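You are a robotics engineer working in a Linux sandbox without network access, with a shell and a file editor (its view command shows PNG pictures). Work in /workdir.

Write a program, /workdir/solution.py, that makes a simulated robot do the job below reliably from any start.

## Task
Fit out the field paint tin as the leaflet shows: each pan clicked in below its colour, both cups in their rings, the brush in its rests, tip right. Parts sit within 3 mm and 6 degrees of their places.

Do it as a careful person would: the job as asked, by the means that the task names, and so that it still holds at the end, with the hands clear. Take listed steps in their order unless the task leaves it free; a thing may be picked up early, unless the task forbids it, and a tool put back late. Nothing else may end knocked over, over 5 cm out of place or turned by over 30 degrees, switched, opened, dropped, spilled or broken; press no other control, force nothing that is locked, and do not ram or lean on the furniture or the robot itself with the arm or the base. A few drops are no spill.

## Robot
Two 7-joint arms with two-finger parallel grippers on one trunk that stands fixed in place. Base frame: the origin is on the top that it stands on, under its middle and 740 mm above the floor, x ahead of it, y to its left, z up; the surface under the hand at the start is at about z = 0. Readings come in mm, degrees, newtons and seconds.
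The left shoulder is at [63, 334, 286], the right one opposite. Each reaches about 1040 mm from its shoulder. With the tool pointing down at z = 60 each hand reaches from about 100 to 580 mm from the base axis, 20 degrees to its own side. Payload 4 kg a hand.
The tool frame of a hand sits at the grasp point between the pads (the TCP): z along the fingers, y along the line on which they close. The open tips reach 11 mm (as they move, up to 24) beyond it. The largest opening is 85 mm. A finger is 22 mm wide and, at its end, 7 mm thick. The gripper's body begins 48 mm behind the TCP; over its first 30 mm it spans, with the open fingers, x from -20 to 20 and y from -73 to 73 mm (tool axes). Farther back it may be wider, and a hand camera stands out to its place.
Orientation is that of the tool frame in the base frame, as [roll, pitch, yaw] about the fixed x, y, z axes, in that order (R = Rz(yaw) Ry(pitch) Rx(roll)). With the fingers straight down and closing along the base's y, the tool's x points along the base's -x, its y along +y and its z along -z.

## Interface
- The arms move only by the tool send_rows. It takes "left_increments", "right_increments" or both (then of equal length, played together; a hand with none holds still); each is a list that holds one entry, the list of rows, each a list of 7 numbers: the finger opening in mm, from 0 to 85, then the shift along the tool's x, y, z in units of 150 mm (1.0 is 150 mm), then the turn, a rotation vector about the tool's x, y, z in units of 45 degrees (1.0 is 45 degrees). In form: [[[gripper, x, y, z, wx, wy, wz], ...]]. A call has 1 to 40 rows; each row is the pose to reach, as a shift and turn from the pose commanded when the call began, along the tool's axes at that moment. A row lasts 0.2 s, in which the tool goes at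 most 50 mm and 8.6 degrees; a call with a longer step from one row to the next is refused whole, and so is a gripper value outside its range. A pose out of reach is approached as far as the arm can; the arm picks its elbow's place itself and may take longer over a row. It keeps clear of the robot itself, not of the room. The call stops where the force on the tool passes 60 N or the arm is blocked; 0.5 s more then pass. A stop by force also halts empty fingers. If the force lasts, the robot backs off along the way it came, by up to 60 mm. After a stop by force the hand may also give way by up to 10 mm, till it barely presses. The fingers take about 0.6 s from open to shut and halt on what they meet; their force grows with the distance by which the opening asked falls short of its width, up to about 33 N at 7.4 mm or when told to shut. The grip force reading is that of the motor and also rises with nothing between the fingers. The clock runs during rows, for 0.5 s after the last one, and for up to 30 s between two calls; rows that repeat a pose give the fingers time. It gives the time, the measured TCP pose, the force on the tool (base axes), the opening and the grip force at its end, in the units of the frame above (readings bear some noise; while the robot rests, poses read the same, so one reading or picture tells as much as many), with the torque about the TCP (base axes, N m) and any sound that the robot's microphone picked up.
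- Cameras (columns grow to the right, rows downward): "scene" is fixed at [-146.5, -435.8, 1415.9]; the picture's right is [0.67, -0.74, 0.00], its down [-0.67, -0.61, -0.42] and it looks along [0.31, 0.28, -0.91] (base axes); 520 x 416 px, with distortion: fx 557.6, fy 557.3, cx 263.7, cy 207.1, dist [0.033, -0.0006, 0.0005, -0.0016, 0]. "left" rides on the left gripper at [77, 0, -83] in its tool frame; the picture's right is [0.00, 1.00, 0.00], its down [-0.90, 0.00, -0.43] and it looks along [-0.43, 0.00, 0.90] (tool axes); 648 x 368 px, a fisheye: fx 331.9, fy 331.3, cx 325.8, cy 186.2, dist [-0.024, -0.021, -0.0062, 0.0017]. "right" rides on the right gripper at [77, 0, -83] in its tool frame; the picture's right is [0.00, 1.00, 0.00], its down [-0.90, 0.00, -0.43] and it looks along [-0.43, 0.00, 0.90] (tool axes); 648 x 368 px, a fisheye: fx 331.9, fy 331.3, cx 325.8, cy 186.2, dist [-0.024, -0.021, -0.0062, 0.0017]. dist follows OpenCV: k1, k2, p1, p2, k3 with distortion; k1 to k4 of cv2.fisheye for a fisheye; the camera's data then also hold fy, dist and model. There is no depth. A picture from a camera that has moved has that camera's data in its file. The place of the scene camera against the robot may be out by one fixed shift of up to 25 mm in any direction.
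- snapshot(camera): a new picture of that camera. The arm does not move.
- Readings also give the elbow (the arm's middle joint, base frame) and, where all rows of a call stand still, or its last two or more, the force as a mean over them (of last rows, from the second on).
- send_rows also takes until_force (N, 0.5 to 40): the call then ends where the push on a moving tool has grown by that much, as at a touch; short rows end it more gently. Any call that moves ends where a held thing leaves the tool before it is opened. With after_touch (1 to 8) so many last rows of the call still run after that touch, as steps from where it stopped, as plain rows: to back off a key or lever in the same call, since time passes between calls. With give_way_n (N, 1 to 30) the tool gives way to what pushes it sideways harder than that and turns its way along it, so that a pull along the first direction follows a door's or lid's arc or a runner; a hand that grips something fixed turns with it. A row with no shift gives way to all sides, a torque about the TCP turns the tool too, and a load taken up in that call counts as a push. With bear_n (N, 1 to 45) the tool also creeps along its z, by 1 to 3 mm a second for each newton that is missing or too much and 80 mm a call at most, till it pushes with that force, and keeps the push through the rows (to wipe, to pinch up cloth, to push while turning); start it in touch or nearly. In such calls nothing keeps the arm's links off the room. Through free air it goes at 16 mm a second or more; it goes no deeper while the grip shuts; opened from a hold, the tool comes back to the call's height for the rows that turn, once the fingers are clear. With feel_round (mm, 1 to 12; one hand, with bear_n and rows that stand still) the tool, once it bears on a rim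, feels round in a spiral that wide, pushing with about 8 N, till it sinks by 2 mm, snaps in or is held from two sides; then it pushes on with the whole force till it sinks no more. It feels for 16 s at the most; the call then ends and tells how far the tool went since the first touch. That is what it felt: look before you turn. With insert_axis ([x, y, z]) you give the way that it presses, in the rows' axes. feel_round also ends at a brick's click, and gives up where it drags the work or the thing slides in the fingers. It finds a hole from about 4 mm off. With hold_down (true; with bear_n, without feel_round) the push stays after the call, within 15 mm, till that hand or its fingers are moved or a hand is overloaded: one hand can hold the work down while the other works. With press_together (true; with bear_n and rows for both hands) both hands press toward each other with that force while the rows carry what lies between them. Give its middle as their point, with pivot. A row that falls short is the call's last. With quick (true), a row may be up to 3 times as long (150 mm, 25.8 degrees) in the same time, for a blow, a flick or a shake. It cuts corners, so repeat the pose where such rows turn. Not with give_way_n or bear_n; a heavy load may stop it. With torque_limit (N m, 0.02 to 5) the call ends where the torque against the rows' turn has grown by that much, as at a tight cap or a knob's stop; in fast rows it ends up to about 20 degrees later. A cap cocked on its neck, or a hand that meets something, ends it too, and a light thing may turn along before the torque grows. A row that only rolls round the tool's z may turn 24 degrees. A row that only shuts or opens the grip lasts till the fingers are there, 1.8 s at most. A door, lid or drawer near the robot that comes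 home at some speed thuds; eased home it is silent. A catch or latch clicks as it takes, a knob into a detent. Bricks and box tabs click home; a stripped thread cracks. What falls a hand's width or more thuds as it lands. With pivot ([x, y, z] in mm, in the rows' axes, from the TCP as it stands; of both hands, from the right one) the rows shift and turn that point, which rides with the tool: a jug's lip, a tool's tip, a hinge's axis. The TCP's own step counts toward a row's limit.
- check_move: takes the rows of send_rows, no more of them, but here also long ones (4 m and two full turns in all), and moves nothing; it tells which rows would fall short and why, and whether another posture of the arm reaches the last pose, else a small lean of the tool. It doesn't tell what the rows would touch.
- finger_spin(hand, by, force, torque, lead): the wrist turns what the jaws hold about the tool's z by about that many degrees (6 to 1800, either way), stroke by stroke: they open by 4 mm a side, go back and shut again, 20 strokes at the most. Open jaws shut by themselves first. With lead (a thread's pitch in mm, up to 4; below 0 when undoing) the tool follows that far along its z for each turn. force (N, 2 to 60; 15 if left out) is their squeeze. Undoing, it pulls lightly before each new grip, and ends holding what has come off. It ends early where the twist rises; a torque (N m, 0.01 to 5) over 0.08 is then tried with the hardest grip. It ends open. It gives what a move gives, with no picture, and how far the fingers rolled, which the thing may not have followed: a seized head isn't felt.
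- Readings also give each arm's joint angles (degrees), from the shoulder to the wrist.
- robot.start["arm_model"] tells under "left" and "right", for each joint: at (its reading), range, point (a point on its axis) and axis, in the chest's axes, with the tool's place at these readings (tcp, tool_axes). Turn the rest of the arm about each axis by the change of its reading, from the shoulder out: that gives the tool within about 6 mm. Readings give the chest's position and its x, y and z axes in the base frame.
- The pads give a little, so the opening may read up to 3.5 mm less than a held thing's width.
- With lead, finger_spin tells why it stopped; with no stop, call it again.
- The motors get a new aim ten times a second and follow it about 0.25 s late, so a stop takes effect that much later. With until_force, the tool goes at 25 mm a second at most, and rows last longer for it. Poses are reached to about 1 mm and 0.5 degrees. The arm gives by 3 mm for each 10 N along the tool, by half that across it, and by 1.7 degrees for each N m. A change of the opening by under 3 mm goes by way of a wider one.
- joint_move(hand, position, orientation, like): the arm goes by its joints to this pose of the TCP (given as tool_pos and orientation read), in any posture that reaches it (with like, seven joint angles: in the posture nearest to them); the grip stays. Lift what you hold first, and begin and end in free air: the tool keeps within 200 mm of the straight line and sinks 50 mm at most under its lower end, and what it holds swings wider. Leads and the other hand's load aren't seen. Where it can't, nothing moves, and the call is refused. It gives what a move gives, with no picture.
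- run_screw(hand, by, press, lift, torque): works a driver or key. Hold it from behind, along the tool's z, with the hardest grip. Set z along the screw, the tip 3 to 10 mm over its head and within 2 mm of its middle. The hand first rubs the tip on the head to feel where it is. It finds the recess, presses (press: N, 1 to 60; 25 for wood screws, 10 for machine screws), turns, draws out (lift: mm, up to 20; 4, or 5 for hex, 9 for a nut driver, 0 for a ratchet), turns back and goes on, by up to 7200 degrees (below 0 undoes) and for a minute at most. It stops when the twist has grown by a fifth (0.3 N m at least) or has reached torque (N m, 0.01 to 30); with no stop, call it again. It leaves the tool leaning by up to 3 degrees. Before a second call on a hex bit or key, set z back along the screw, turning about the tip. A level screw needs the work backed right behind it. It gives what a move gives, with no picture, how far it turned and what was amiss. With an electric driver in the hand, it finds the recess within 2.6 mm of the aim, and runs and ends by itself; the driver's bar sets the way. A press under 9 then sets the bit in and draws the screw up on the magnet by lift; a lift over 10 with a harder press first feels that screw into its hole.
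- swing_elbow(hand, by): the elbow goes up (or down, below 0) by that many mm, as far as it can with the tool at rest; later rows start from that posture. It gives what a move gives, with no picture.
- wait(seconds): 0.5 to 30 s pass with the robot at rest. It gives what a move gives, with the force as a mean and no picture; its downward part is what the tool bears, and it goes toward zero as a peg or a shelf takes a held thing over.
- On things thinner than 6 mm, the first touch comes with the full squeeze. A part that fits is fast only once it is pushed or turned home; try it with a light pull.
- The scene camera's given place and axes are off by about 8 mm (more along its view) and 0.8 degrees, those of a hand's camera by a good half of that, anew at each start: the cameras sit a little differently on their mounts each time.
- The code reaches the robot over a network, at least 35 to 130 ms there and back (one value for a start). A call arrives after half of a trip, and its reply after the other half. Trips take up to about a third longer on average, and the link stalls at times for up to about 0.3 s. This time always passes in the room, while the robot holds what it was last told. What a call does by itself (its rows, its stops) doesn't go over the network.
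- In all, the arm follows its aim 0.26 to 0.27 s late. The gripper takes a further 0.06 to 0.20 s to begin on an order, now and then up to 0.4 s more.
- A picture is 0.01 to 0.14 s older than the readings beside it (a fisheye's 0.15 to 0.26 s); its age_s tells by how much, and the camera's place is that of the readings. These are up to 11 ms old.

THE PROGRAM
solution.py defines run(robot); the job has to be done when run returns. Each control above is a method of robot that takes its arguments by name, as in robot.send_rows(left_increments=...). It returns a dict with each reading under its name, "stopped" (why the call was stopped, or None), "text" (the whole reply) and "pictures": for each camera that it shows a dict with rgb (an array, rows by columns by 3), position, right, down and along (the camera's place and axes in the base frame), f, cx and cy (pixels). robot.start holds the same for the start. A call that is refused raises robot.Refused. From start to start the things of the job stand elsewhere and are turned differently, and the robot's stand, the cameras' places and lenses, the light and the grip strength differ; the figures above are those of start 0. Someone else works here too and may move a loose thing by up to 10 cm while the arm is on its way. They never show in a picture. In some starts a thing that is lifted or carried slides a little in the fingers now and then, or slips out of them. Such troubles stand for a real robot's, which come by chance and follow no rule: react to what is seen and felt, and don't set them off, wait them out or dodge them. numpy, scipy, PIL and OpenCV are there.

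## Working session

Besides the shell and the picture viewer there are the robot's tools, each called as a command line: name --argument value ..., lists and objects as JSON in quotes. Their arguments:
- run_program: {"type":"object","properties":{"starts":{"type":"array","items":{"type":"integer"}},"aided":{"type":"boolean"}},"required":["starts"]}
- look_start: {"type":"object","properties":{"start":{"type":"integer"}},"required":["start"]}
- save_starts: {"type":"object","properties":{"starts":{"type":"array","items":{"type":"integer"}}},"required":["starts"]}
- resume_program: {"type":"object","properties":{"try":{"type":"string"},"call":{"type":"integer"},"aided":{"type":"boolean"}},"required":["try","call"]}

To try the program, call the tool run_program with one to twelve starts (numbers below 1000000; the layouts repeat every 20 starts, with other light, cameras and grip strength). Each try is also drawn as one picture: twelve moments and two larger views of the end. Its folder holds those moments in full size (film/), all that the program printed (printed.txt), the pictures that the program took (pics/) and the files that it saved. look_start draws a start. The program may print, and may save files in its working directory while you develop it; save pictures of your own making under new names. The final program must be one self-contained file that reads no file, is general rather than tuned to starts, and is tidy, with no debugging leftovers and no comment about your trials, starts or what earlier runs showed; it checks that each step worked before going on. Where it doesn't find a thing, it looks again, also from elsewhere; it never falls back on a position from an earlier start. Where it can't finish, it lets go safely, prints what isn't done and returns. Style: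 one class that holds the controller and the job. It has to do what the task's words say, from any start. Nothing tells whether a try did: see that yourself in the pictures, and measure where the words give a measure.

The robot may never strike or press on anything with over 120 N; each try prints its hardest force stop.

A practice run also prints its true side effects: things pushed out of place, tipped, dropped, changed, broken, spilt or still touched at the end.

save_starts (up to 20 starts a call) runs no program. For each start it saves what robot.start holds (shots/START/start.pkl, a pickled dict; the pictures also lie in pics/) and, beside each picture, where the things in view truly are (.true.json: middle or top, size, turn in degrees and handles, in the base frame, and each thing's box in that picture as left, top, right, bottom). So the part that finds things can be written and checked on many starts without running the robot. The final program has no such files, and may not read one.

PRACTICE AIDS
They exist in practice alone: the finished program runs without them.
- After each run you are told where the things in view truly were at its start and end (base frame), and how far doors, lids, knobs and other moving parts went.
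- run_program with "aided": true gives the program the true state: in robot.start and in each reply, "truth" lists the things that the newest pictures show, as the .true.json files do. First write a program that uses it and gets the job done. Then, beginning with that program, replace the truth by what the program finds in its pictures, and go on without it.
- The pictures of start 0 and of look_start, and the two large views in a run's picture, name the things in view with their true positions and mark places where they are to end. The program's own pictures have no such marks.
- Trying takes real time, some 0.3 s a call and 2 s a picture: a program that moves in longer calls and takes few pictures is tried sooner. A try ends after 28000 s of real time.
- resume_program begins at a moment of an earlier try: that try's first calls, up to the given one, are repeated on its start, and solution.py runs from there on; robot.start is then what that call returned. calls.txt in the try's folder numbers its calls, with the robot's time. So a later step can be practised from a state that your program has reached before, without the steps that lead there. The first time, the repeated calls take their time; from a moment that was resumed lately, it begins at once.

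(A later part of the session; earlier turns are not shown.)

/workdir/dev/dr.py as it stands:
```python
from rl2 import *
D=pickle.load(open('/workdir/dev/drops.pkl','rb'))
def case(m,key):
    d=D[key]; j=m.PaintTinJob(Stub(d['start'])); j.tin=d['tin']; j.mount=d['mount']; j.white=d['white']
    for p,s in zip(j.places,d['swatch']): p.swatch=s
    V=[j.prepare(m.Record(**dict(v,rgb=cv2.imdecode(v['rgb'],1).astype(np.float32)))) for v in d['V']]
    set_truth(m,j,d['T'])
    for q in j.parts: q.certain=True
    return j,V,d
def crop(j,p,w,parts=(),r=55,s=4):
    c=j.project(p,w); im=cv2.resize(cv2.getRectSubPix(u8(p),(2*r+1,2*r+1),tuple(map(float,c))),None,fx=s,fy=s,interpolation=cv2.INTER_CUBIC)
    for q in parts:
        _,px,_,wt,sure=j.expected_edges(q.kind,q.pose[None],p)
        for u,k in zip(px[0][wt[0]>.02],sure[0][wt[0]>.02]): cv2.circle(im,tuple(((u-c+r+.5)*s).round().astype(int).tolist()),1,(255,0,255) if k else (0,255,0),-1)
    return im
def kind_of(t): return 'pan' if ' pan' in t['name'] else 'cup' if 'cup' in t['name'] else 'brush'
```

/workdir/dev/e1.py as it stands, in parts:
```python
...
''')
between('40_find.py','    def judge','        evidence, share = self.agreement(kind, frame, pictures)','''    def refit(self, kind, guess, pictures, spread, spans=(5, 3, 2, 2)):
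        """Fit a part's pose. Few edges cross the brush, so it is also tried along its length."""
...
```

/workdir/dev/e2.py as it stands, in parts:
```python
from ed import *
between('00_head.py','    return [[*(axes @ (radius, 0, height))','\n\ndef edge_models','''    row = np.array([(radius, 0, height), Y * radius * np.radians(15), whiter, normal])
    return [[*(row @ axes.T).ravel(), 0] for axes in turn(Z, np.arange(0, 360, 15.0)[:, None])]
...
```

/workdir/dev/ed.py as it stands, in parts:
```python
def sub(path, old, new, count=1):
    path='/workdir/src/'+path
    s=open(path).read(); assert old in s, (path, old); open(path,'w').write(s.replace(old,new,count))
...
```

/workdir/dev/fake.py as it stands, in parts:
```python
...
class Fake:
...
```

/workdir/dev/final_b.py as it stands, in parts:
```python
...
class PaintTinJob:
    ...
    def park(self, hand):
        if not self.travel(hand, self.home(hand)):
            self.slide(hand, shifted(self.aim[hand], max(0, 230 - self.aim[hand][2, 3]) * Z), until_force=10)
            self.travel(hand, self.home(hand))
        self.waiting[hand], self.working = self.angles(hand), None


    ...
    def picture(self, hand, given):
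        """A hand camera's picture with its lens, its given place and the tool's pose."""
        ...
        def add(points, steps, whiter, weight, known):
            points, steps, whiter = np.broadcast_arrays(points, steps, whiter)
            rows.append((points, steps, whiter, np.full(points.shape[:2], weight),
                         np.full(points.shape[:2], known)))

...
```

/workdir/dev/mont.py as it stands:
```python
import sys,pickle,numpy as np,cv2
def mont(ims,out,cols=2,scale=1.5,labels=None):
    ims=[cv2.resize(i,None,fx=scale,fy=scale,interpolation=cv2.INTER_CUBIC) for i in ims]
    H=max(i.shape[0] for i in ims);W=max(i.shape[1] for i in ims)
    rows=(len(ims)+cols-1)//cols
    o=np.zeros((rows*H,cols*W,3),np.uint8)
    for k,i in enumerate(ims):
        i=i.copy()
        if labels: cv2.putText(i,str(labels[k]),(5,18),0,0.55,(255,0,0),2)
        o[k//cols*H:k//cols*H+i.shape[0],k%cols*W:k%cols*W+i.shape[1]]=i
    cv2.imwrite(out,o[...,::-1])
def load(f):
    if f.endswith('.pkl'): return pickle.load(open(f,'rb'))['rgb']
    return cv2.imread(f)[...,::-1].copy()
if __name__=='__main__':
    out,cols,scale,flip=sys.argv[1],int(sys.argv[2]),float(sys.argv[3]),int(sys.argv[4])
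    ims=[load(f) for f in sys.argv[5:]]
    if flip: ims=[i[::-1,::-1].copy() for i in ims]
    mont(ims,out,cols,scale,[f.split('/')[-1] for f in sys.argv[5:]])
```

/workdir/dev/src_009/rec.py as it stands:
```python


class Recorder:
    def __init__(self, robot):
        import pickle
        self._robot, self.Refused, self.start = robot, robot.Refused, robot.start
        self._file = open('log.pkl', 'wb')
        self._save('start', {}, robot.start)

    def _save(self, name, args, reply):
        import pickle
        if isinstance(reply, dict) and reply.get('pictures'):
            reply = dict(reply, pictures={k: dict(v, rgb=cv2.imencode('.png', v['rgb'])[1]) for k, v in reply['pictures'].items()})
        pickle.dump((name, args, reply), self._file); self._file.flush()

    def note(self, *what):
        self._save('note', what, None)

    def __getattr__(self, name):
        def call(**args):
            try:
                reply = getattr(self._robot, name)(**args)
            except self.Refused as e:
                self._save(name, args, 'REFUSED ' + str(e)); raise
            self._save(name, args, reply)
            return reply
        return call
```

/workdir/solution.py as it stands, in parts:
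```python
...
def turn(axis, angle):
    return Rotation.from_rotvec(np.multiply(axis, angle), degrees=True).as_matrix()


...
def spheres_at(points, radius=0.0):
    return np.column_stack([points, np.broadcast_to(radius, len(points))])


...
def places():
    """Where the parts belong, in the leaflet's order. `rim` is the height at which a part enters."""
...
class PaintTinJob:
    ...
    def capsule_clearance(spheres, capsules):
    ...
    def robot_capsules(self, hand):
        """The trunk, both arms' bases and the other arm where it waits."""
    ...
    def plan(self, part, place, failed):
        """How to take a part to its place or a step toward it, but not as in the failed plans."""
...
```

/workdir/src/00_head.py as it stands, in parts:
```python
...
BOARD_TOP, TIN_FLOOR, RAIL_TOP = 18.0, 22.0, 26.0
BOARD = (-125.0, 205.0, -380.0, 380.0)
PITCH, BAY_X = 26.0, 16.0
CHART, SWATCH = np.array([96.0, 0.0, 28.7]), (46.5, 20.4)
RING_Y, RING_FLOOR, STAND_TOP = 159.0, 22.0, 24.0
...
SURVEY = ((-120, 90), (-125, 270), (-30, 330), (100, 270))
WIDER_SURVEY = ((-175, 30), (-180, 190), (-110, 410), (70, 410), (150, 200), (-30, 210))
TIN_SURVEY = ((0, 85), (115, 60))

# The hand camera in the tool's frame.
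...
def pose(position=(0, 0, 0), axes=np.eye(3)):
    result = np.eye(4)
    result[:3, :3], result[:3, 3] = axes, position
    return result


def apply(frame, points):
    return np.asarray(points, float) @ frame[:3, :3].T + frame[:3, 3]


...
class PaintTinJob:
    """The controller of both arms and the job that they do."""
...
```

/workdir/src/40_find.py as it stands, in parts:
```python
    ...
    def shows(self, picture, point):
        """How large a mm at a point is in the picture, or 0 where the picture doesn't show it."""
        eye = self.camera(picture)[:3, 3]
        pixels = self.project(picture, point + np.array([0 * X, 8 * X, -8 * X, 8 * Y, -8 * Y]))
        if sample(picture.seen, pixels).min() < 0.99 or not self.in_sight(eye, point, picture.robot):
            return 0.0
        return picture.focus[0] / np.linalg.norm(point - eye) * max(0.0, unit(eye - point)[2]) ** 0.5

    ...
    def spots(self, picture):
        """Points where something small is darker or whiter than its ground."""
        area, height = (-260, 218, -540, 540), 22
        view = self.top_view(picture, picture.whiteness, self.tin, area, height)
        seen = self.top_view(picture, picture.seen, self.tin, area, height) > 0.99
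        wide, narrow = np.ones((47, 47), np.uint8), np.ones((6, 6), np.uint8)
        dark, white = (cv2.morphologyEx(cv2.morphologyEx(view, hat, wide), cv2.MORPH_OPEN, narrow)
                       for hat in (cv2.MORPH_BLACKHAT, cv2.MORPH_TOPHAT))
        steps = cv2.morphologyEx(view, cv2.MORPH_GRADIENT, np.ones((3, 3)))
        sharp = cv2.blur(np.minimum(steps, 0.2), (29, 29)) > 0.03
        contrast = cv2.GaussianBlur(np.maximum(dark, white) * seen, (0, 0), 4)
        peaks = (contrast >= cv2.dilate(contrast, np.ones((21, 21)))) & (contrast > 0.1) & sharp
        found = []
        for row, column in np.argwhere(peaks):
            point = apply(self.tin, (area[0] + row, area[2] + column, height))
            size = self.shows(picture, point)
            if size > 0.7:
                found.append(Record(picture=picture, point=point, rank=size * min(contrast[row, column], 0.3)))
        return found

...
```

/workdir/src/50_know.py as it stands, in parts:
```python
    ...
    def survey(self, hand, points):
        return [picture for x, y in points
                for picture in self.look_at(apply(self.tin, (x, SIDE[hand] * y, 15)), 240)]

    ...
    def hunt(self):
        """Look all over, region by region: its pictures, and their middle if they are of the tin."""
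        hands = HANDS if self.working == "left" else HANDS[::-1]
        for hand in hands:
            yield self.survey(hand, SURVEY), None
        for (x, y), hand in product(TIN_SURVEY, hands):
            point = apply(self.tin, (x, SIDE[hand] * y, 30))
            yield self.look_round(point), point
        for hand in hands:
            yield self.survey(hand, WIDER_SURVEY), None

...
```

View /workdir/view/s213.png

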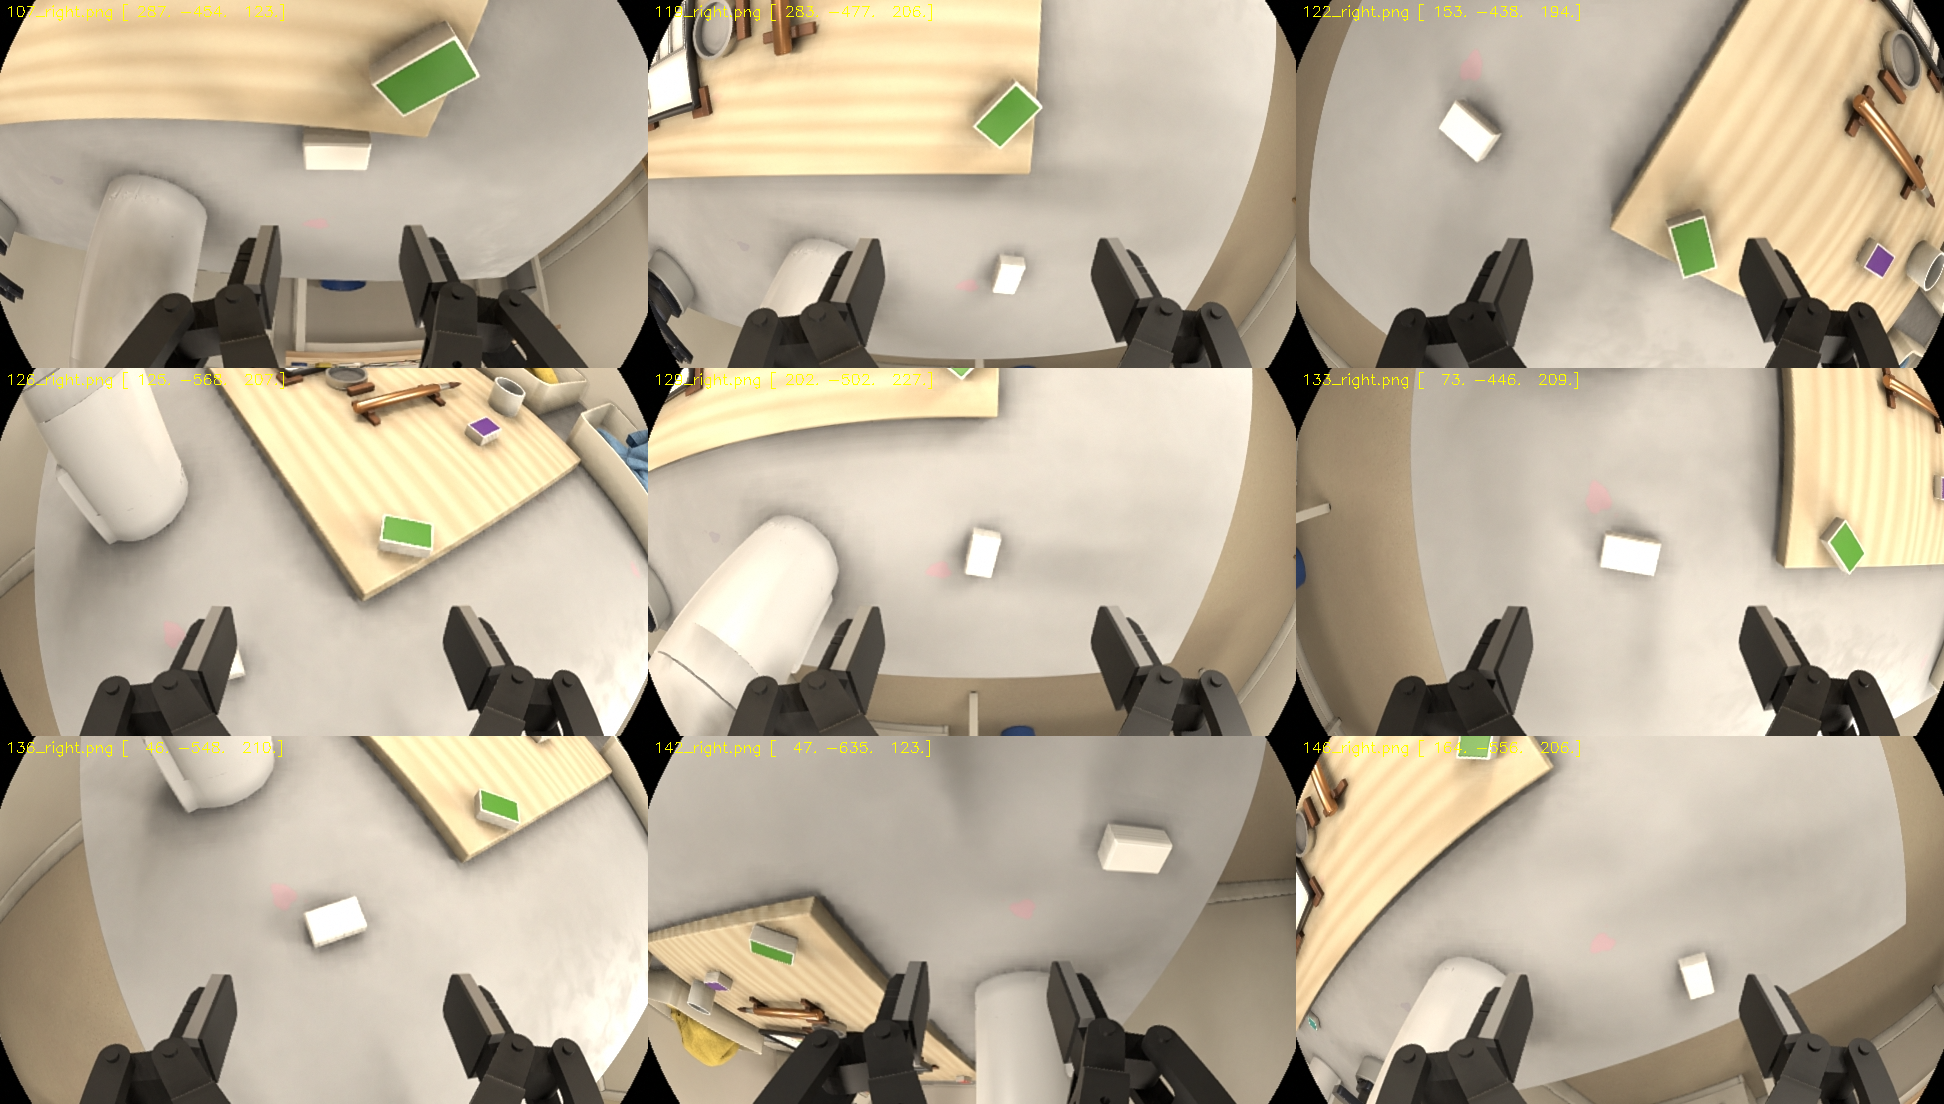

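```bash
cd /workdir; cat dev/rl2.py dev/ed.py dev/t_surv.py; ls shots | head -30; cat start0/pics/000_scene.json; ls start0/pics
```

```text
from ev import *
import re
def session(m,start,upto=10**9):
    """job with mounts/white/tin as printed, and its pictures"""
    run=start if isinstance(start,str) else sorted(glob.glob(f'/workdir/runs/*_start{start}'))[-1]
    out=[];f=open(run+'/log.pkl','rb'); P=[]; k=-1
    while k<upto:
        try: n,a,r=pickle.load(f)
        except EOFError: break
        k+=1
        if n=='start':
            j=m.PaintTinJob(Stub(r)); continue
        if not isinstance(r,dict): continue
        if 'left_tool_pos' in r: j.state=r; j.waiting={h:j.angles(h) for h in m.HANDS}
        if n=='snapshot':
            g=dict(r['pictures'][a['camera']]); g['rgb']=cv2.imdecode(g['rgb'],1)
            p=j.picture(a['camera'],g); p.truth=r.get('truth'); p.call=k; p.time=j.state['time_s']; P.append(p)
    T=[]
    for line in open(run+'/printed.txt'):
        if line.startswith(('tin right','tin left')):
            v=[float(x) for x in re.findall(r'-?\d+\.?\d*',line)]; j.mount[line.split()[1]]=np.array(v[4:10]); T.append(v[:4])
    T=np.mean(T,0); j.tin=m.pose(T[:3],m.turn(m.Z,T[3]))
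    for h in ('right','left'): j.read_chart([p for p in P if p.hand==h][:4])
    for p in P: j.prepare(p)
    return j,P
def show(P,cols=3,scale=1.0,out='a'):
    mont([u8(p) for p in P],f'/workdir/view/{out}.png',cols,scale,[f'{p.call} {p.hand} t={p.time:.0f}' for p in P])
def set_truth(m,j,T):
    """seat the pans/cups that truly sit in their places"""
    j.parts=[]
    for pl in j.places:
        pl.part=None; w=m.apply(j.tin,pl.point)
        for t in truth_parts(T):
            if pl.kind in t['name'].replace('paint','') and np.linalg.norm(t['centre']-w)<3:
                pl.part=m.Record(kind=pl.kind,pose=j.tin@m.pose(pl.point,m.turn(m.Z,-90))); j.parts.append(pl.part)
    j.draw_relief()
def triples(m,j,P,reach=(140,260)):
    i=0
    while i+3<=len(P):
        V=P[i:i+3]
        if all(p.opening>80 for p in V):
            C=[j.camera(p) for p in V]; A=sum(np.eye(3)-np.outer(c[:3,2],c[:3,2]) for c in C); b=sum((np.eye(3)-np.outer(c[:3,2],c[:3,2]))@c[:3,3] for c in C)
            x=np.linalg.lstsq(A,b,rcond=None)[0]
            if max(np.linalg.norm(np.cross(x-c[:3,3],c[:3,2])) for c in C)<6 and 0<x[2]<60 and V[0].time>100:
                yield x,V; i+=3; continue
        i+=1
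def sub(path, old, new, count=1):
    path='/workdir/src/'+path
    s=open(path).read(); assert old in s, (path, old); open(path,'w').write(s.replace(old,new,count))
def between(path, start, end, new):
    path='/workdir/src/'+path
    s=open(path).read(); i=s.index(start); k=s.index(end,i) if end else len(s); open(path,'w').write(s[:i]+new+s[k:])
from dr import *
import os,warnings,time; 
m=load(); m.trace=lambda *a:None
for run in sys.argv[1:]:
    j,P=session(m,'/workdir/runs/'+run,70)
    n=next((i for i,p in enumerate(P) if p.opening<80),len(P)); P=P[:min(n,16)]
    S=P[4:8]+P[12:16]; T=[t for p in P for t in truth_parts(p.truth)]
    t0=time.time(); j.detect(S)
    print(run,len(j.parts),'%.0fs'%(time.time()-t0),[(p.kind[0],round(p.evidence),round(p.share,2),int(p.certain),int(p.flat),round(min(np.linalg.norm(p.pose[:3,3]-t['centre']) for t in T),1)) for p in j.parts if p.kind=='brush' or not p.certain], 'max err',max(round(min(np.linalg.norm(p.pose[:3,3]-t['centre']) for t in T),1) for p in j.parts),flush=True)
0
1
10
11
12
13
14
15
16
17
18
19
2
3
4
5
6
7
8
9
{"position": [-146.5, -435.8, 1415.9], "right": [0.6727, -0.7399, 0.0], "down": [-0.6729, -0.6117, -0.416], "along": [0.3078, 0.2798, -0.9094], "f": 557.6, "cx": 263.7, "cy": 207.1, "fy": 557.3, "dist": [0.033, -0.0006, 0.0005, -0.0016, 0], "model": "radial", "age_s": 0.024}000_left.json
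000_left.png
000_right.json
000_right.png
000_scene.json
000_scene.png
```

View /workdir/runs/017_start213/pics/000_scene.png

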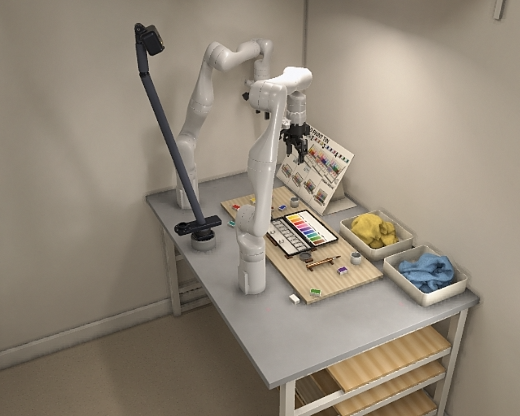

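```bash
cd /workdir; python3 - <<'E'
import json,numpy as np,cv2
j=json.load(open('runs/017_start213/pics/000_scene.json')); print(j)
R=np.array([j['right'],j['down'],j['along']]).T
K=np.array([[j['f'],0,j['cx']],[0,j['fy'],j['cy']],[0,0,1]])
for p in [(146,196),(269,385),(480,298),(294,298),(247,172)]:
    u=cv2.undistortPoints(np.float32([[p]]),K,np.array(j['dist']))[0,0]
    r=R@np.array([*u,1]); o=np.array(j['position']); print(p,(o-r*o[2]/r[2]).round())
E
grep -h "^tin right" runs/01[345]*/printed.txt
```

```text
{'position': [-625.9, -1770.5, 1302.6], 'right': [0.8886, -0.4587, 0.0], 'down': [-0.2395, -0.464, -0.8529], 'along': [0.3912, 0.7578, -0.5222], 'f': 557.6, 'cx': 263.7, 'cy': 207.1, 'fy': 557.3, 'dist': [0.033, -0.0006, 0.0005, -0.0016, 0], 'model': 'radial', 'age_s': 0.019}
(146, 196) [-87. 456.   0.]
(269, 385) [ -95. -776.    0.]
(480, 298) [ 746. -774.    0.]
(294, 298) [ 163. -476.    0.]
(247, 172) [430. 456.   0.]
tin right [ 305.46 -129.61    0.09] -0.15 [ 0.61  3.88 -7.77 -0.21 -0.15 -0.37]
tin right [ 305.09 -179.36    0.2 ] -0.02 [ 3.01  0.45 -1.2  -0.27 -0.02 -0.3 ]
tin right [ 304.55 -130.58    0.09] -0.07 [ -0.55  -4.61 -10.81  -0.17  -0.45  -0.09]
tin right [ 305.14 -179.69   -0.35] 0.07 [-0.19 -2.17 -2.07 -0.54  0.56  0.21]
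tin right [ 254.37 -179.8     0.52] -0.03 [ 2.49 -2.62 -6.11  0.25 -0.29  0.32]
tin right [254.96 -80.33   0.36] 0.07 [-3.98  4.19 -5.04 -0.07  0.61 -0.2 ]
tin right [ 304.66 -130.38   -0.28] -0.06 [-0.83 -3.44 -0.75 -0.08 -0.26 -0.57]
tin right [ 303.89 -129.39   -0.  ] 0.06 [-1.98  2.19  7.    0.2  -0.02 -0.04]
tin right [304.89 -79.59  -0.07] 0.01 [-3.82  3.29  7.91  0.13 -0.08 -0.01]
tin right [ 255.21 -129.8     0.38] 0.01 [-3.62  3.35 -3.66 -0.1  -0.13  0.33]
tin right [ 254.7  -179.18    0.11] -0.04 [-2.52  2.59 -9.49  0.16  0.26  0.23]
tin right [ 305.11 -129.91   -0.4 ] 0.01 [ 3.35 -3.75 -4.19 -0.25  0.31 -0.08]
```

```bash
cd /workdir/dev; cat ev.py dr.py; cat t_dplan.py; nproc
```

```text
from rl import *
def truth_parts(T):
    return [t for t in T if any(k in t['name'] for k in ('paint pan','cup','brush'))]
def compare(m,p,T):
    ts=[t for t in truth_parts(T) if p.kind in t['name'].replace('paint','')]
    if not ts: return None,'FALSE'
    t=min(ts,key=lambda t:np.linalg.norm(t['centre']-p.pose[:3,3])); d=p.pose[:3,3]-t['centre']
    tilt=np.degrees(np.arccos(np.clip(p.pose[2,2],-1,1)))
    bad=np.abs(d).max()>2 or (p.kind!='brush' and abs(tilt-t['tilt'])>6)
    return t,'%s %s d=%s tilt %d/%d head(x %d y %d z %d)/%d'%('BAD' if bad else 'ok ',t['name'],d.round(1),tilt,t['tilt'],*[m.heading(p.pose[:3,k]) for k in range(3)],t['yaw'])
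def setup(m,s):
    j,P=shots(m,s)
    for h in ('left','right'):
        C=[j.prepare(p) for p in P if p.tag=='cal' and p.hand==h]
        if len(C)==6: C=[C[i] for i in (0,3,1,4,5)]
        C=C[:4]; assert j.solve_mount(C); j.read_chart(C)
        j.tin=j.fit_mount(j.tin,C+[j.prepare(p) for p in P if p.tag=='survey' and p.hand==h],(4,3,2,2))
    for p in P: j.prepare(p)
    return j,P
def draw(j,p,parts):
    im=cv2.resize(u8(p),None,fx=2,fy=2,interpolation=cv2.INTER_CUBIC)
    for q in parts:
        _,px,_,w,_=j.expected_edges(q.kind,q.pose[None],p)
        for u in px[0][w[0]>.02]: cv2.circle(im,tuple((u*2+.5).round().astype(int).tolist()),1,(255,0,255),-1)
    return im
from rl2 import *
D=pickle.load(open('/workdir/dev/drops.pkl','rb'))
def case(m,key):
    d=D[key]; j=m.PaintTinJob(Stub(d['start'])); j.tin=d['tin']; j.mount=d['mount']; j.white=d['white']
    for p,s in zip(j.places,d['swatch']): p.swatch=s
    V=[j.prepare(m.Record(**dict(v,rgb=cv2.imdecode(v['rgb'],1).astype(np.float32)))) for v in d['V']]
    set_truth(m,j,d['T'])
    for q in j.parts: q.certain=True
    return j,V,d
def crop(j,p,w,parts=(),r=55,s=4):
    c=j.project(p,w); im=cv2.resize(cv2.getRectSubPix(u8(p),(2*r+1,2*r+1),tuple(map(float,c))),None,fx=s,fy=s,interpolation=cv2.INTER_CUBIC)
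    for q in parts:
        _,px,_,wt,sure=j.expected_edges(q.kind,q.pose[None],p)
        for u,k in zip(px[0][wt[0]>.02],sure[0][wt[0]>.02]): cv2.circle(im,tuple(((u-c+r+.5)*s).round().astype(int).tolist()),1,(255,0,255) if k else (0,255,0),-1)
    return im
def kind_of(t): return 'pan' if ' pan' in t['name'] else 'cup' if 'cup' in t['name'] else 'brush'
from dr import *
import time
from fake import Fake
m=load()
for a in sys.argv[1:]:
    r,c=a.split(':'); key=[k for k in D if k[0].endswith(r) and k[1]==int(c)][0]
    j,V,d=case(m,key); t=d['near'][0]; w=np.array(t['centre'],float); kind=kind_of(t)
    f=max([f for l in (False,True) for f in j.search(kind,l,w,V)],key=lambda f:f.evidence); j.parts.append(f)
    for h in m.HANDS:
        j.aim[h]=j.home(h); q=j.posture(h,j.aim[h]); j.state[h+'_joint angles']=list(q); j.waiting[h]=q
    place=j.undone([kind])[0]; t0=time.time(); p=j.plan(f,place,[])
    print(a,t['name'],t['tilt'],'%.0fs'%(time.time()-t0),'NO PLAN' if p is None else (p.hand,p.turns,'lean %d'%m.lean_of(p.tool),'w %d open %d'%(p.width,p.opening),'cost %d'%p.rank,'margin %.1f'%p.margin))
2
```

```bash
cd /workdir/dev; cat fake.py; cat rl.py | head -50; cat t_plan.py
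```

```text
"""Kinematic stand-in for the robot: moves exactly, no physics, blank pictures."""
import pickle,numpy as np,sys,importlib.util
from scipy.spatial.transform import Rotation as R
def load(path='/workdir/solution.py'):
    spec=importlib.util.spec_from_file_location('sol',path); m=importlib.util.module_from_spec(spec); spec.loader.exec_module(m); return m
class Refused(Exception): pass
class Fake:
    Refused=Refused
    def __init__(s,m,layout):
        s.m=m; s.start=pickle.load(open(f'/workdir/shots/{layout}/start.pkl','rb'))
        s.start['truth']=[t for t in pickle.load(open('/workdir/dev/layouts.pkl','rb'))[layout].values()]
        s.st=dict(s.start); s.j=m.PaintTinJob(s); s.calls=0
    def put(s,h,T,q):
        s.st=dict(s.st); s.st[h+'_tool_pos']=T[:3,3].tolist(); s.st[h+'_orientation']=R.from_matrix(T[:3,:3]).as_euler('xyz',degrees=True).tolist(); s.st[h+'_joint angles']=list(q); s.st['text']=''; s.j.state=s.st; s.calls+=1
        return s.st
    def joint_move(s,hand,position,orientation,like):
        T=s.m.pose(position,R.from_euler('xyz',orientation,degrees=True).as_matrix())
        dt=np.abs(np.array(like)-s.st[hand+'_joint angles']).max()/21+1
        r=s.put(hand,T,like); r['time_s']+=dt; return r
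    def send_rows(s,**k):
        h='left' if 'left_increments' in k else 'right'; rows=k[h+'_increments'][0]; r=np.array(rows[-1])
        T=s.j.measured(h)@s.m.pose(r[1:4]*150,R.from_rotvec(r[4:]*45,degrees=True).as_matrix())
        q=s.j.solve_posture(h,T,s.st[h+'_joint angles'][2]*s.j.arms[h].signs[2])
        o=s.put(h,T,q); o[h+'_opening']=r[0]; o['time_s']+=.2*len(rows)+.6; return o
    def check_move(s,**k): return {'text':'every row is in reach'}
    def snapshot(s,camera): return {'pictures':{camera:s.start['pictures'][camera]},'truth':[]}
if __name__=='__main__':
    import os; os.chdir('/tmp'); m=load()
    for l in sys.argv[1:]:
        print('=====',l); m.run(Fake(m,int(l)))
import pickle,cv2,numpy as np,glob,sys
sys.path.insert(0,'/workdir/dev')
from fake import load,Refused
from mont import mont
np.set_printoptions(precision=2,suppress=True,linewidth=170)
def read(run):
    if isinstance(run,int): run=sorted(glob.glob(f'/workdir/runs/*_start{run}'))[-1]
    out=[];f=open(run+'/log.pkl','rb')
    while True:
        try: n,a,r=pickle.load(f)
        except EOFError: break
        if isinstance(r,dict) and r.get('pictures'):
            for v in r['pictures'].values(): v['rgb']=cv2.imdecode(v['rgb'],1)
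        out.append((n,a,r))
    return out
class Stub:
    Refused=Refused
    def __init__(s,start): s.start=start
def shots(m,run):
    """job and list of picture records with .tag and .truth"""
    L=read(run); j=m.PaintTinJob(Stub(L[0][2])); P=[]; tag='start'
    for h in ('left','right'):
        p=j.picture(h,L[0][2]['pictures'][h]); p.tag='start'; p.truth=L[0][2].get('truth'); p.call=0; P.append(p)
    k=0
    for n,a,r in L[1:]:
        if n=='note': tag=a[0]; continue
        k+=1
        if not isinstance(r,dict): continue
        if 'left_tool_pos' in r: j.state=r; j.waiting={h:j.angles(h) for h in m.HANDS}
        if n=='snapshot' and a['camera']!='scene':
            p=j.picture(a['camera'],r['pictures'][a['camera']]); p.tag=tag; p.truth=r.get('truth'); p.call=k; P.append(p)
    return j,P
def u8(p): return p.rgb.astype(np.uint8)
if __name__=='__main__':
    m=load(); ims=[];lab=[]
    for s in sys.argv[4:]:
        j,P=shots(m,int(s))
        for i,p in enumerate(P):
            if sys.argv[1] in p.tag: ims.append(u8(p)); lab.append(f'{s} {i} {p.hand} {p.tag}')
    mont(ims,'/workdir/view/a.png',int(sys.argv[2]),float(sys.argv[3]),lab)
"""plans for all layouts from true poses (awkward ones from fitted poses or guessed), no physics"""
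from ev import *
from fake import Fake
import time
m=load(); L=pickle.load(open('/workdir/dev/layouts.pkl','rb'))
names='yellow orange red pink purple blue teal green brown'.split()
def true_pose(t,flip):
    c=np.array(t['centre'],float); k=t['tilt']
    if 'brush' in t['name']: return m.pose(c)
    if k<3: return m.pose(c,m.turn(m.Z,t['yaw']))
    if k>177: return m.pose(c,m.turn(m.Z,t['yaw'])@m.turn(m.X,180))
    if abs(k-90)<3: return m.pose(c,m.turn(m.Z,SIDEYAW.get((l,t['name'].split()[0]),t['yaw']))@m.turn(m.Y,90))
    return m.pose(c,m.turn(m.Z,LEAN[l])@m.turn(m.X,k))
SIDEYAW={(7,'orange'):136,(7,'red'):179,(7,'teal'):-170,(8,'red'):152,(14,'teal'):-178}
LEAN={14:-91,4:-90,6:-90}
for l in map(int,sys.argv[1:]):
    f=Fake(m,l); j=m.PaintTinJob(f); T=L[l]
    j.tin=m.pose(T['field paint tin']['centre'][:2]+[0])
    for h in ('right','left'): j.park(h)
    P={n:m.Record(kind='pan' if ' pan' in n else 'cup' if 'cup' in n else 'brush',pose=true_pose(t,0),certain=True) for n,t in T.items() if ' pan' in n or 'cup' in n or 'brush' in n}
    j.parts=list(P.values()); print('==',l)
    for k,place in enumerate(j.places):
        part=P[names[k]+' paint pan'] if k<9 else j.candidates(place)[0]
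        for step in range(6):
            t0=time.time(); plan=j.plan(part,place,[]); dt=time.time()-t0
            if plan is None: print('  NO PLAN',place.name,part.pose[:3,3],part.pose[2,:3]); break
            tool=part.pose@np.linalg.inv(plan.grip); h=plan.hand
            j.set_fingers(h,plan.opening); ok=j.travel(h,j.approach(tool,plan.opening)[0]); c0=f.calls
            j.slide(h,tool); j.set_fingers(h,plan.width); j.held[h]=m.Record(part=part,grip=plan.grip); j.slide(h,j.raised(tool,plan.width,j.held[h]))
            plan.direct=plan.turns is None; target=plan.target; top=[]; jm=f.joint_move; f.joint_move=lambda **k:(top.append(k['position'][2]),jm(**k))[1]; c0=f.calls
            ok2=j.carry(h,target); legs=f.calls-c0; f.joint_move=jm; goal=target@np.linalg.inv(plan.grip); j.slide(h,goal); j.state[h+'_force']=[0,0,0]; j.let_go(h,plan.width+8)
            if not(plan.direct and ok and ok2 and step==0 and h==j.hands_for(tool[:3,3])[0] and dt<2 and max(top)<140):
                print(' ',place.name,h[0],plan.turns,'' if ok and ok2 else 'NOROUTE','top %d c%d %.0fs'%(max(top),plan.rank,dt),*tool[:2,3].round().astype(int),'lean %d %d'%(m.lean_of(tool),m.lean_of(goal)),'w%d'%plan.width,'->',*target[:2,3].round().astype(int))
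            if plan.direct: place.part=part; j.draw_relief(); break
```

```bash
cd /workdir/dev; python3 - <<'E'
from ed import *
sub('00_head.py','''BOARD = (-125.0, 205.0, -380.0, 380.0)
''','''BOARD = (-125.0, 205.0, -380.0, 380.0)
FREE_TABLE = (-390, 218, -640, 580)
''')
sub('00_head.py','''WIDER_SURVEY = ((-175, 30), (-180, 190), (-110, 410), (70, 410), (150, 200), (-30, 210))
''','''WIDER_SURVEY = ((-175, 30), (-180, 190), (-110, 410), (70, 410), (150, 200), (-30, 210))
WIDEST_SURVEY = ((120, 550), (-70, 550), (-270, 520), (-290, 350), (-300, 40))
''')
sub('40_find.py','area, height = (-260, 218, -540, 540), 22','area, height = FREE_TABLE, 22')
sub('50_know.py','''        for hand in hands:
            yield self.survey(hand, WIDER_SURVEY), None
''','''        for points, hand in product((WIDER_SURVEY, WIDEST_SURVEY), hands):
            yield self.survey(hand, points), None
''')
E
cd ..; ./build.sh rec.py run_rec.py; cd dev; cat > t_cover.py <<'E'
from ev import *
from fake import Fake
m=load(); m.trace=lambda *a:None; L=pickle.load(open('/workdir/dev/layouts.pkl','rb'))
seen=set(); ims=[]
for l in range(20):
    c=tuple(np.round(np.array(L[l]['field paint tin']['centre'][:2])/5)*5)
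    if c in seen: continue
    seen.add(c)
    f=Fake(m,l); j=m.PaintTinJob(f); j.tin=m.pose(list(c)+[0])
    def snapshot(hand):
        T=j.aim[hand]; g=dict(f.start['pictures'][hand]); g['position']=m.apply(T,m.LENS); g['along']=T[:3,:3]@m.SIGHT; g['right']=T[:3,1]; g['down']=np.cross(g['along'],g['right'])
        return j.picture(hand,g)
    j.snapshot=snapshot
    for h in ('right','left'): j.park(h)
    t0=f.st['time_s']
    P=[];N=[]
    for pts in (m.SURVEY,m.WIDER_SURVEY,m.WIDEST_SURVEY):
        for h in ('right','left'):
            for pt in pts:
                q=j.survey(h,[pt]); P+=q
                if not q: N.append((h[0],pt))
    print(l,c,len(P),'missing',N,'time',round(f.st['time_s']-t0),flush=True)
    xs,ys=np.arange(210,-391,-15),np.arange(575,-641,-15)
    M=np.array([[max(j.shows(p,m.apply(j.tin,(x,y,10))) for p in P) for y in ys] for x in xs])
    im=np.zeros(M.shape+(3,),np.uint8); im[M>0.7]=(150,150,0); im[M>0.9]=(0,200,0); im[M<=0.7]=(200,0,0)
    ims.append(cv2.resize(im,None,fx=6,fy=6,interpolation=0))
mont(ims,'/workdir/view/a.png',3,1.0,[str(k) for k in range(len(ims))])
E
time python3 t_cover.py
```

```text
0 (np.float64(305.0), np.float64(-130.0)) 30 missing [] time 173
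1 (np.float64(305.0), np.float64(-180.0)) 29 missing [('l', (-270, 520))] time 147
2 (np.float64(255.0), np.float64(-80.0)) 30 missing [] time 190
5 (np.float64(305.0), np.float64(-80.0)) 29 missing [('l', (-300, 40))] time 146
7 (np.float64(255.0), np.float64(-130.0)) 28 missing [('r', (-180, 190)), ('l', (-270, 520))] time 153
8 (np.float64(305.0), np.float64(-30.0)) 28 missing [('l', (-290, 350)), ('l', (-300, 40))] time 162
9 (np.float64(255.0), np.float64(-180.0)) 28 missing [('r', (-180, 190)), ('l', (-270, 520))] time 147
real	2m6.975s
user	2m4.577s
sys	0m0.460s
```

View /workdir/view/a.png

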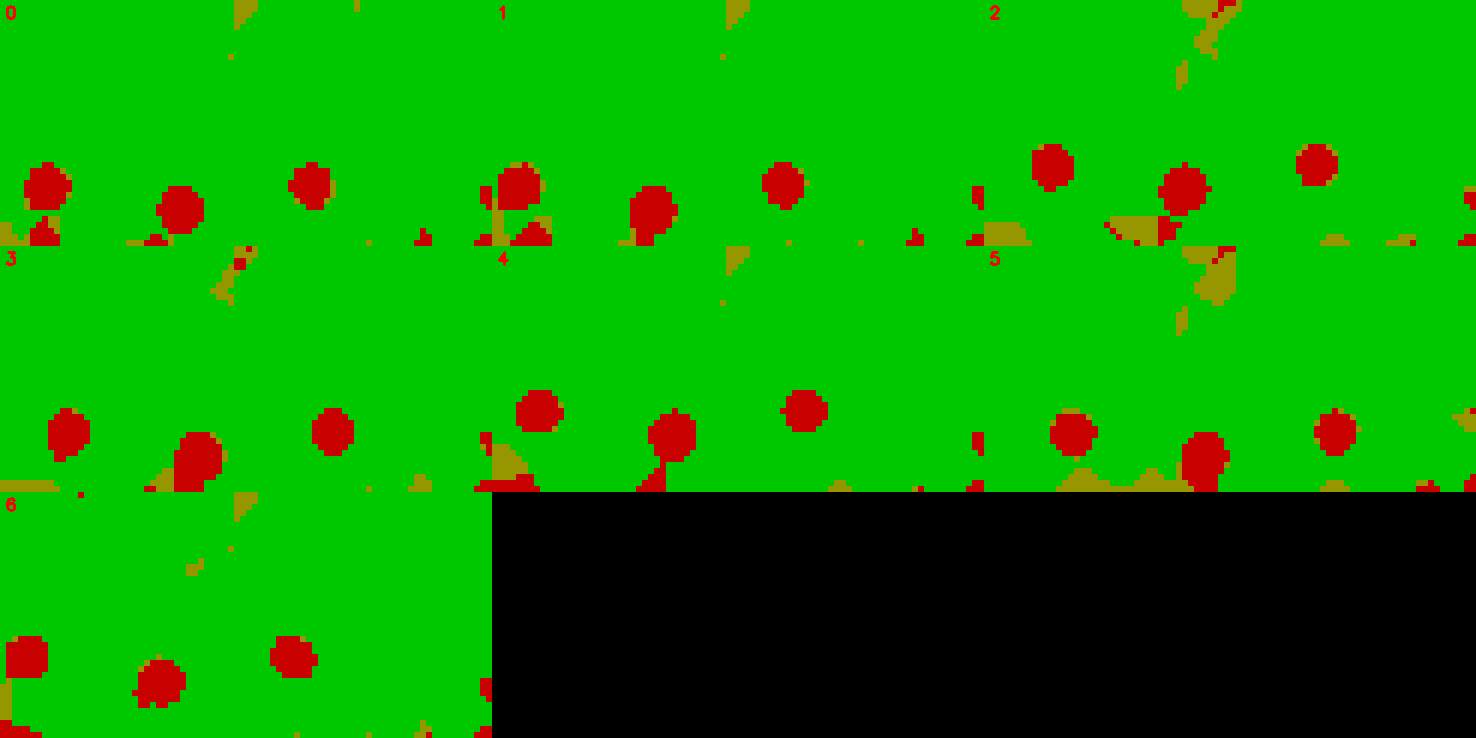

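```bash
cd /workdir/dev; cat > t_reach.py <<'E'
from ev import *
from fake import Fake
import time
m=load(); m.trace=lambda *a:None; L=pickle.load(open('/workdir/dev/layouts.pkl','rb'))
l=int(sys.argv[1]); rng=np.random.default_rng(l)
f=Fake(m,l); j=m.PaintTinJob(f); j.tin=m.pose(L[l]['field paint tin']['centre'][:2]+[0])
for h in ('right','left'): j.park(h)
print('tin',j.tin[:2,3]); ys=np.arange(540,-621,-80); print('     '+' '.join('%4d'%y for y in ys))
for x in range(170,-331,-70):
    row=[]
    for y in ys:
        if abs(y)<405 and x>-150: row.append('    '); continue
        w=m.apply(j.tin,(x,y,7)); s=''
        if j.capsule_clearance(m.spheres_at([w],20),j.robot_capsules('left'))<0: row.append('  # '); continue
        for tilt in (0,90,180):
            T=m.pose(w+4*m.Z*(tilt==90),m.turn(m.Z,rng.uniform(0,360))@m.turn(m.Y,tilt))
            part=m.Record(kind='pan',pose=T,certain=True); j.parts=[part]
            p=j.plan(part,j.places[4],[]); s+='-' if p is None else p.hand[0]
        row.append(' '+s)
    print('%4d '%x+' '.join(row),flush=True)
E
(timeout 3000 python3 t_reach.py 13 > /tmp/reach13.txt 2>&1; timeout 3000 python3 t_reach.py 2 > /tmp/reach2.txt 2>&1) & sleep 1; cp /workdir/solution.py /tmp/sol_now.py
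```

```text
(no output)
```

run_program --starts '[213]'

```text
start 213: the program ran to its end; ended at 1095 s after 479 calls; force stops 0; side effects: none; picture: runs/018_start213/film.png
truly, at the start (base frame, mm): water cup middle [461.0, 69.0, 35.0], turned -117.0 degrees; water cup middle [460.0, -400.0, 35.0], turned -90.0 degrees; pocket brush middle [349.0, -355.0, 30.0], turned -90.0 degrees; yellow paint pan middle [320.0, 180.0, 25.0], turned -83.0 degrees; orange paint pan middle [154.0, -468.0, 7.0], turned 6.0 degrees; red paint pan middle [219.0, 161.0, 25.0], turned -159.0 degrees; pink paint pan middle [390.0, 180.0, 25.0], turned -98.0 degrees; purple paint pan middle [380.0, -430.0, 25.0], turned -86.0 degrees; blue paint pan middle [398.0, 63.0, 25.0], turned -72.0 degrees; teal paint pan middle [158.0, 71.0, 7.0], turned 22.0 degrees; green paint pan middle [226.0, -491.0, 25.0], turned -131.0 degrees; brown paint pan middle [344.0, 81.0, 25.0], turned -105.0 degrees; field paint tin lid middle [423.0, -130.0, 28.0], turned to -0.0 degrees (shut 180.0, open 0.0); field paint tin middle [305.0, -130.0, 26.0], turned -90.0 degrees; drawing board middle [345.0, -130.0, 15.0], turned -90.0 degrees; paint tin leaflet middle [630.0, 170.0, 133.0], turned -90.0 degrees
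truly, at the end (base frame, mm): water cup middle [305.0, 29.0, 39.0], turned -111.0 degrees; water cup middle [304.0, -291.0, 39.0], turned -90.0 degrees; pocket brush middle [270.0, -142.0, 31.0], turned 180.0 degrees; yellow paint pan middle [320.0, -27.0, 29.0], turned -90.0 degrees; orange paint pan middle [320.0, -53.0, 29.0], turned 90.0 degrees; red paint pan middle [320.0, -79.0, 29.0], turned 90.0 degrees; pink paint pan middle [320.0, -105.0, 29.0], turned -90.0 degrees; purple paint pan middle [320.0, -131.0, 29.0], turned -90.0 degrees; blue paint pan middle [320.0, -157.0, 29.0], turned -90.0 degrees; teal paint pan middle [320.0, -183.0, 29.0], turned 91.0 degrees; green paint pan middle [320.0, -209.0, 29.0], turned -90.0 degrees; brown paint pan middle [320.0, -235.0, 29.0], turned -90.0 degrees; paint tin leaflet middle [630.0, 170.0, 133.0], turned -90.0 degrees; blue painting shirt middle [633.0, -601.0, 38.0]; washing basket middle [627.0, -590.0, 30.0], turned -90.0 degrees
truly, parts that move: field paint tin lid turns from 180 (shut) to 0 (open) degrees: -0 at the start, -0 to -0 on the way, -0 at the end
.8 -0.1] 0.7 23 0.94
  confirm [ 0.1 -0.3  0.1] 0.6 23 0.85
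plan pan 3 531.3 left None [304. 159.  25.] [0. 0. 1.] lean 0 cost 5
  confirm [ 0.1  0.2 -0. ] 0.1 32 0.98
  press [ 0.5 -0.1  0. ] True
plan pan 4 558.0 left None [390. 179.  25.] [ 0. -0.  1.] lean 0 cost 3
  confirm [-0.1 -0.3  0.1] 0.2 32 0.98
  press [ 0.6 -0.6  0.2] True
plan pan 5 582.8 right None [ 379. -430.   25.] [ 0. -0.  1.] lean 0 cost 2
  confirm [-0.1 -0.7 -0.1] 0.3 29 0.97
  press [ 0.8 -0.6 -0.3] True
plan pan 6 623.4 left None [398.  62.  25.] [-0. -0.  1.] lean 0 cost 3
  confirm [-0.4 -0.2  0. ] 0.1 32 0.98
  press [ 0.5 -0.4  0.3] True
plan pan 7 665.9 left 0 [158.  70.   7.] [-0.  0.  1.] lean 0 cost 29 [204.  59.  25.] [0. 0. 1.]
  confirm [-0.2  0.5 -0. ] 0.1 30 0.98
  confirm [-0.4 -0.2  0.1] 0.2 32 0.97
plan pan 7 694.3 left None [203.  59.  25.] [-0. -0.  1.] lean 0 cost -1
  confirm [ 0.2 -0.1  0. ] 0.1 32 0.97
  press [ 0.8 -0.5  0.2] True
plan pan 8 718.2 right None [ 225. -491.   25.] [-0. -0.  1.] lean 15 cost 19
  confirm [ 0.1 -0.8  0. ] 0.2 27 0.94
  press [ 0.8  0.7 -0.1] True
plan pan 9 758.7 left None [344.  80.  25.] [-0. -0.  1.] lean 0 cost 4
  confirm [-0.3  0.3  0.1] 0.3 32 0.98
  press [ 0.8 -0.2  3.1] True
inspect ('pan 5', 0.88, [0.4, -0.0, 0.1]) ('pan 2', 0.93, [0.6, -0.1, -0.5]) [('pan 9', 0.95, [0.3, 0.2, -0.4])]
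plan left cup 816.7 left None [461.  68.  35.] [ 0. -0.  1.] lean 0 cost 2
  confirm [-0.3 -0.1  0. ] 0.7 23 0.84
  tin [ 303.92 -130.69   -0.11] -0.04 15.7 0.88
  press [ 0.7 -0.4  3.9] False
  press [4.3 1.2 0.1] False
plan right cup 870.4 right None [ 459. -400.   35.] [0. 0. 1.] lean 0 cost 2
  confirm [-0.  -0.3 -0. ] 0.7 23 0.84
  press [-0.5 -0.4  3.7] False
  press [ 1.5 -2.  -0.6] False
inspect ('pan 4', 0.75, [1.0, -0.1, -0.5]) ('left cup', 0.97, [1.7, -0.1, -0.4]) [('right cup', 0.97, [0.8, -0.7, -0.2])]
plan brush 940.5 right None [ 348. -355.   30.] [-0.  0.  1.] lean 0 cost -5
  confirm [ 0.5  0.3 -0.6] 0.3 33 0.8
  press [ 0.5  1.7 -1.2] False
The brush doesn't sit as it should.
inspect ('pan 4', 0.75, [0.7, -0.1, -0.3]) ('brush', 0.91, [1.2, 2.1, 0.1]) [('brush', 0.91, [1.2, 2.1, 0.1])]
  fit brush [ 270. -141.   30.] [-0.  0.  1.] 3 109 0.8
plan brush 1012.1 right None [ 270. -141.   30.] [-0.  0.  1.] lean 0 cost 4
  confirm [-0.2  0.9 -0.1] 0.2 38 0.78
  press [ 0.9  0.3 -0.6] False
inspect ('pan 4', 0.77, [0.8, -0.1, -0.1]) ('left cup', 0.97, [1.7, -0.1, -0.1]) [('brush', 0.9, [0.4, 0.0, -0.2])]
The tin is fitted out.
```

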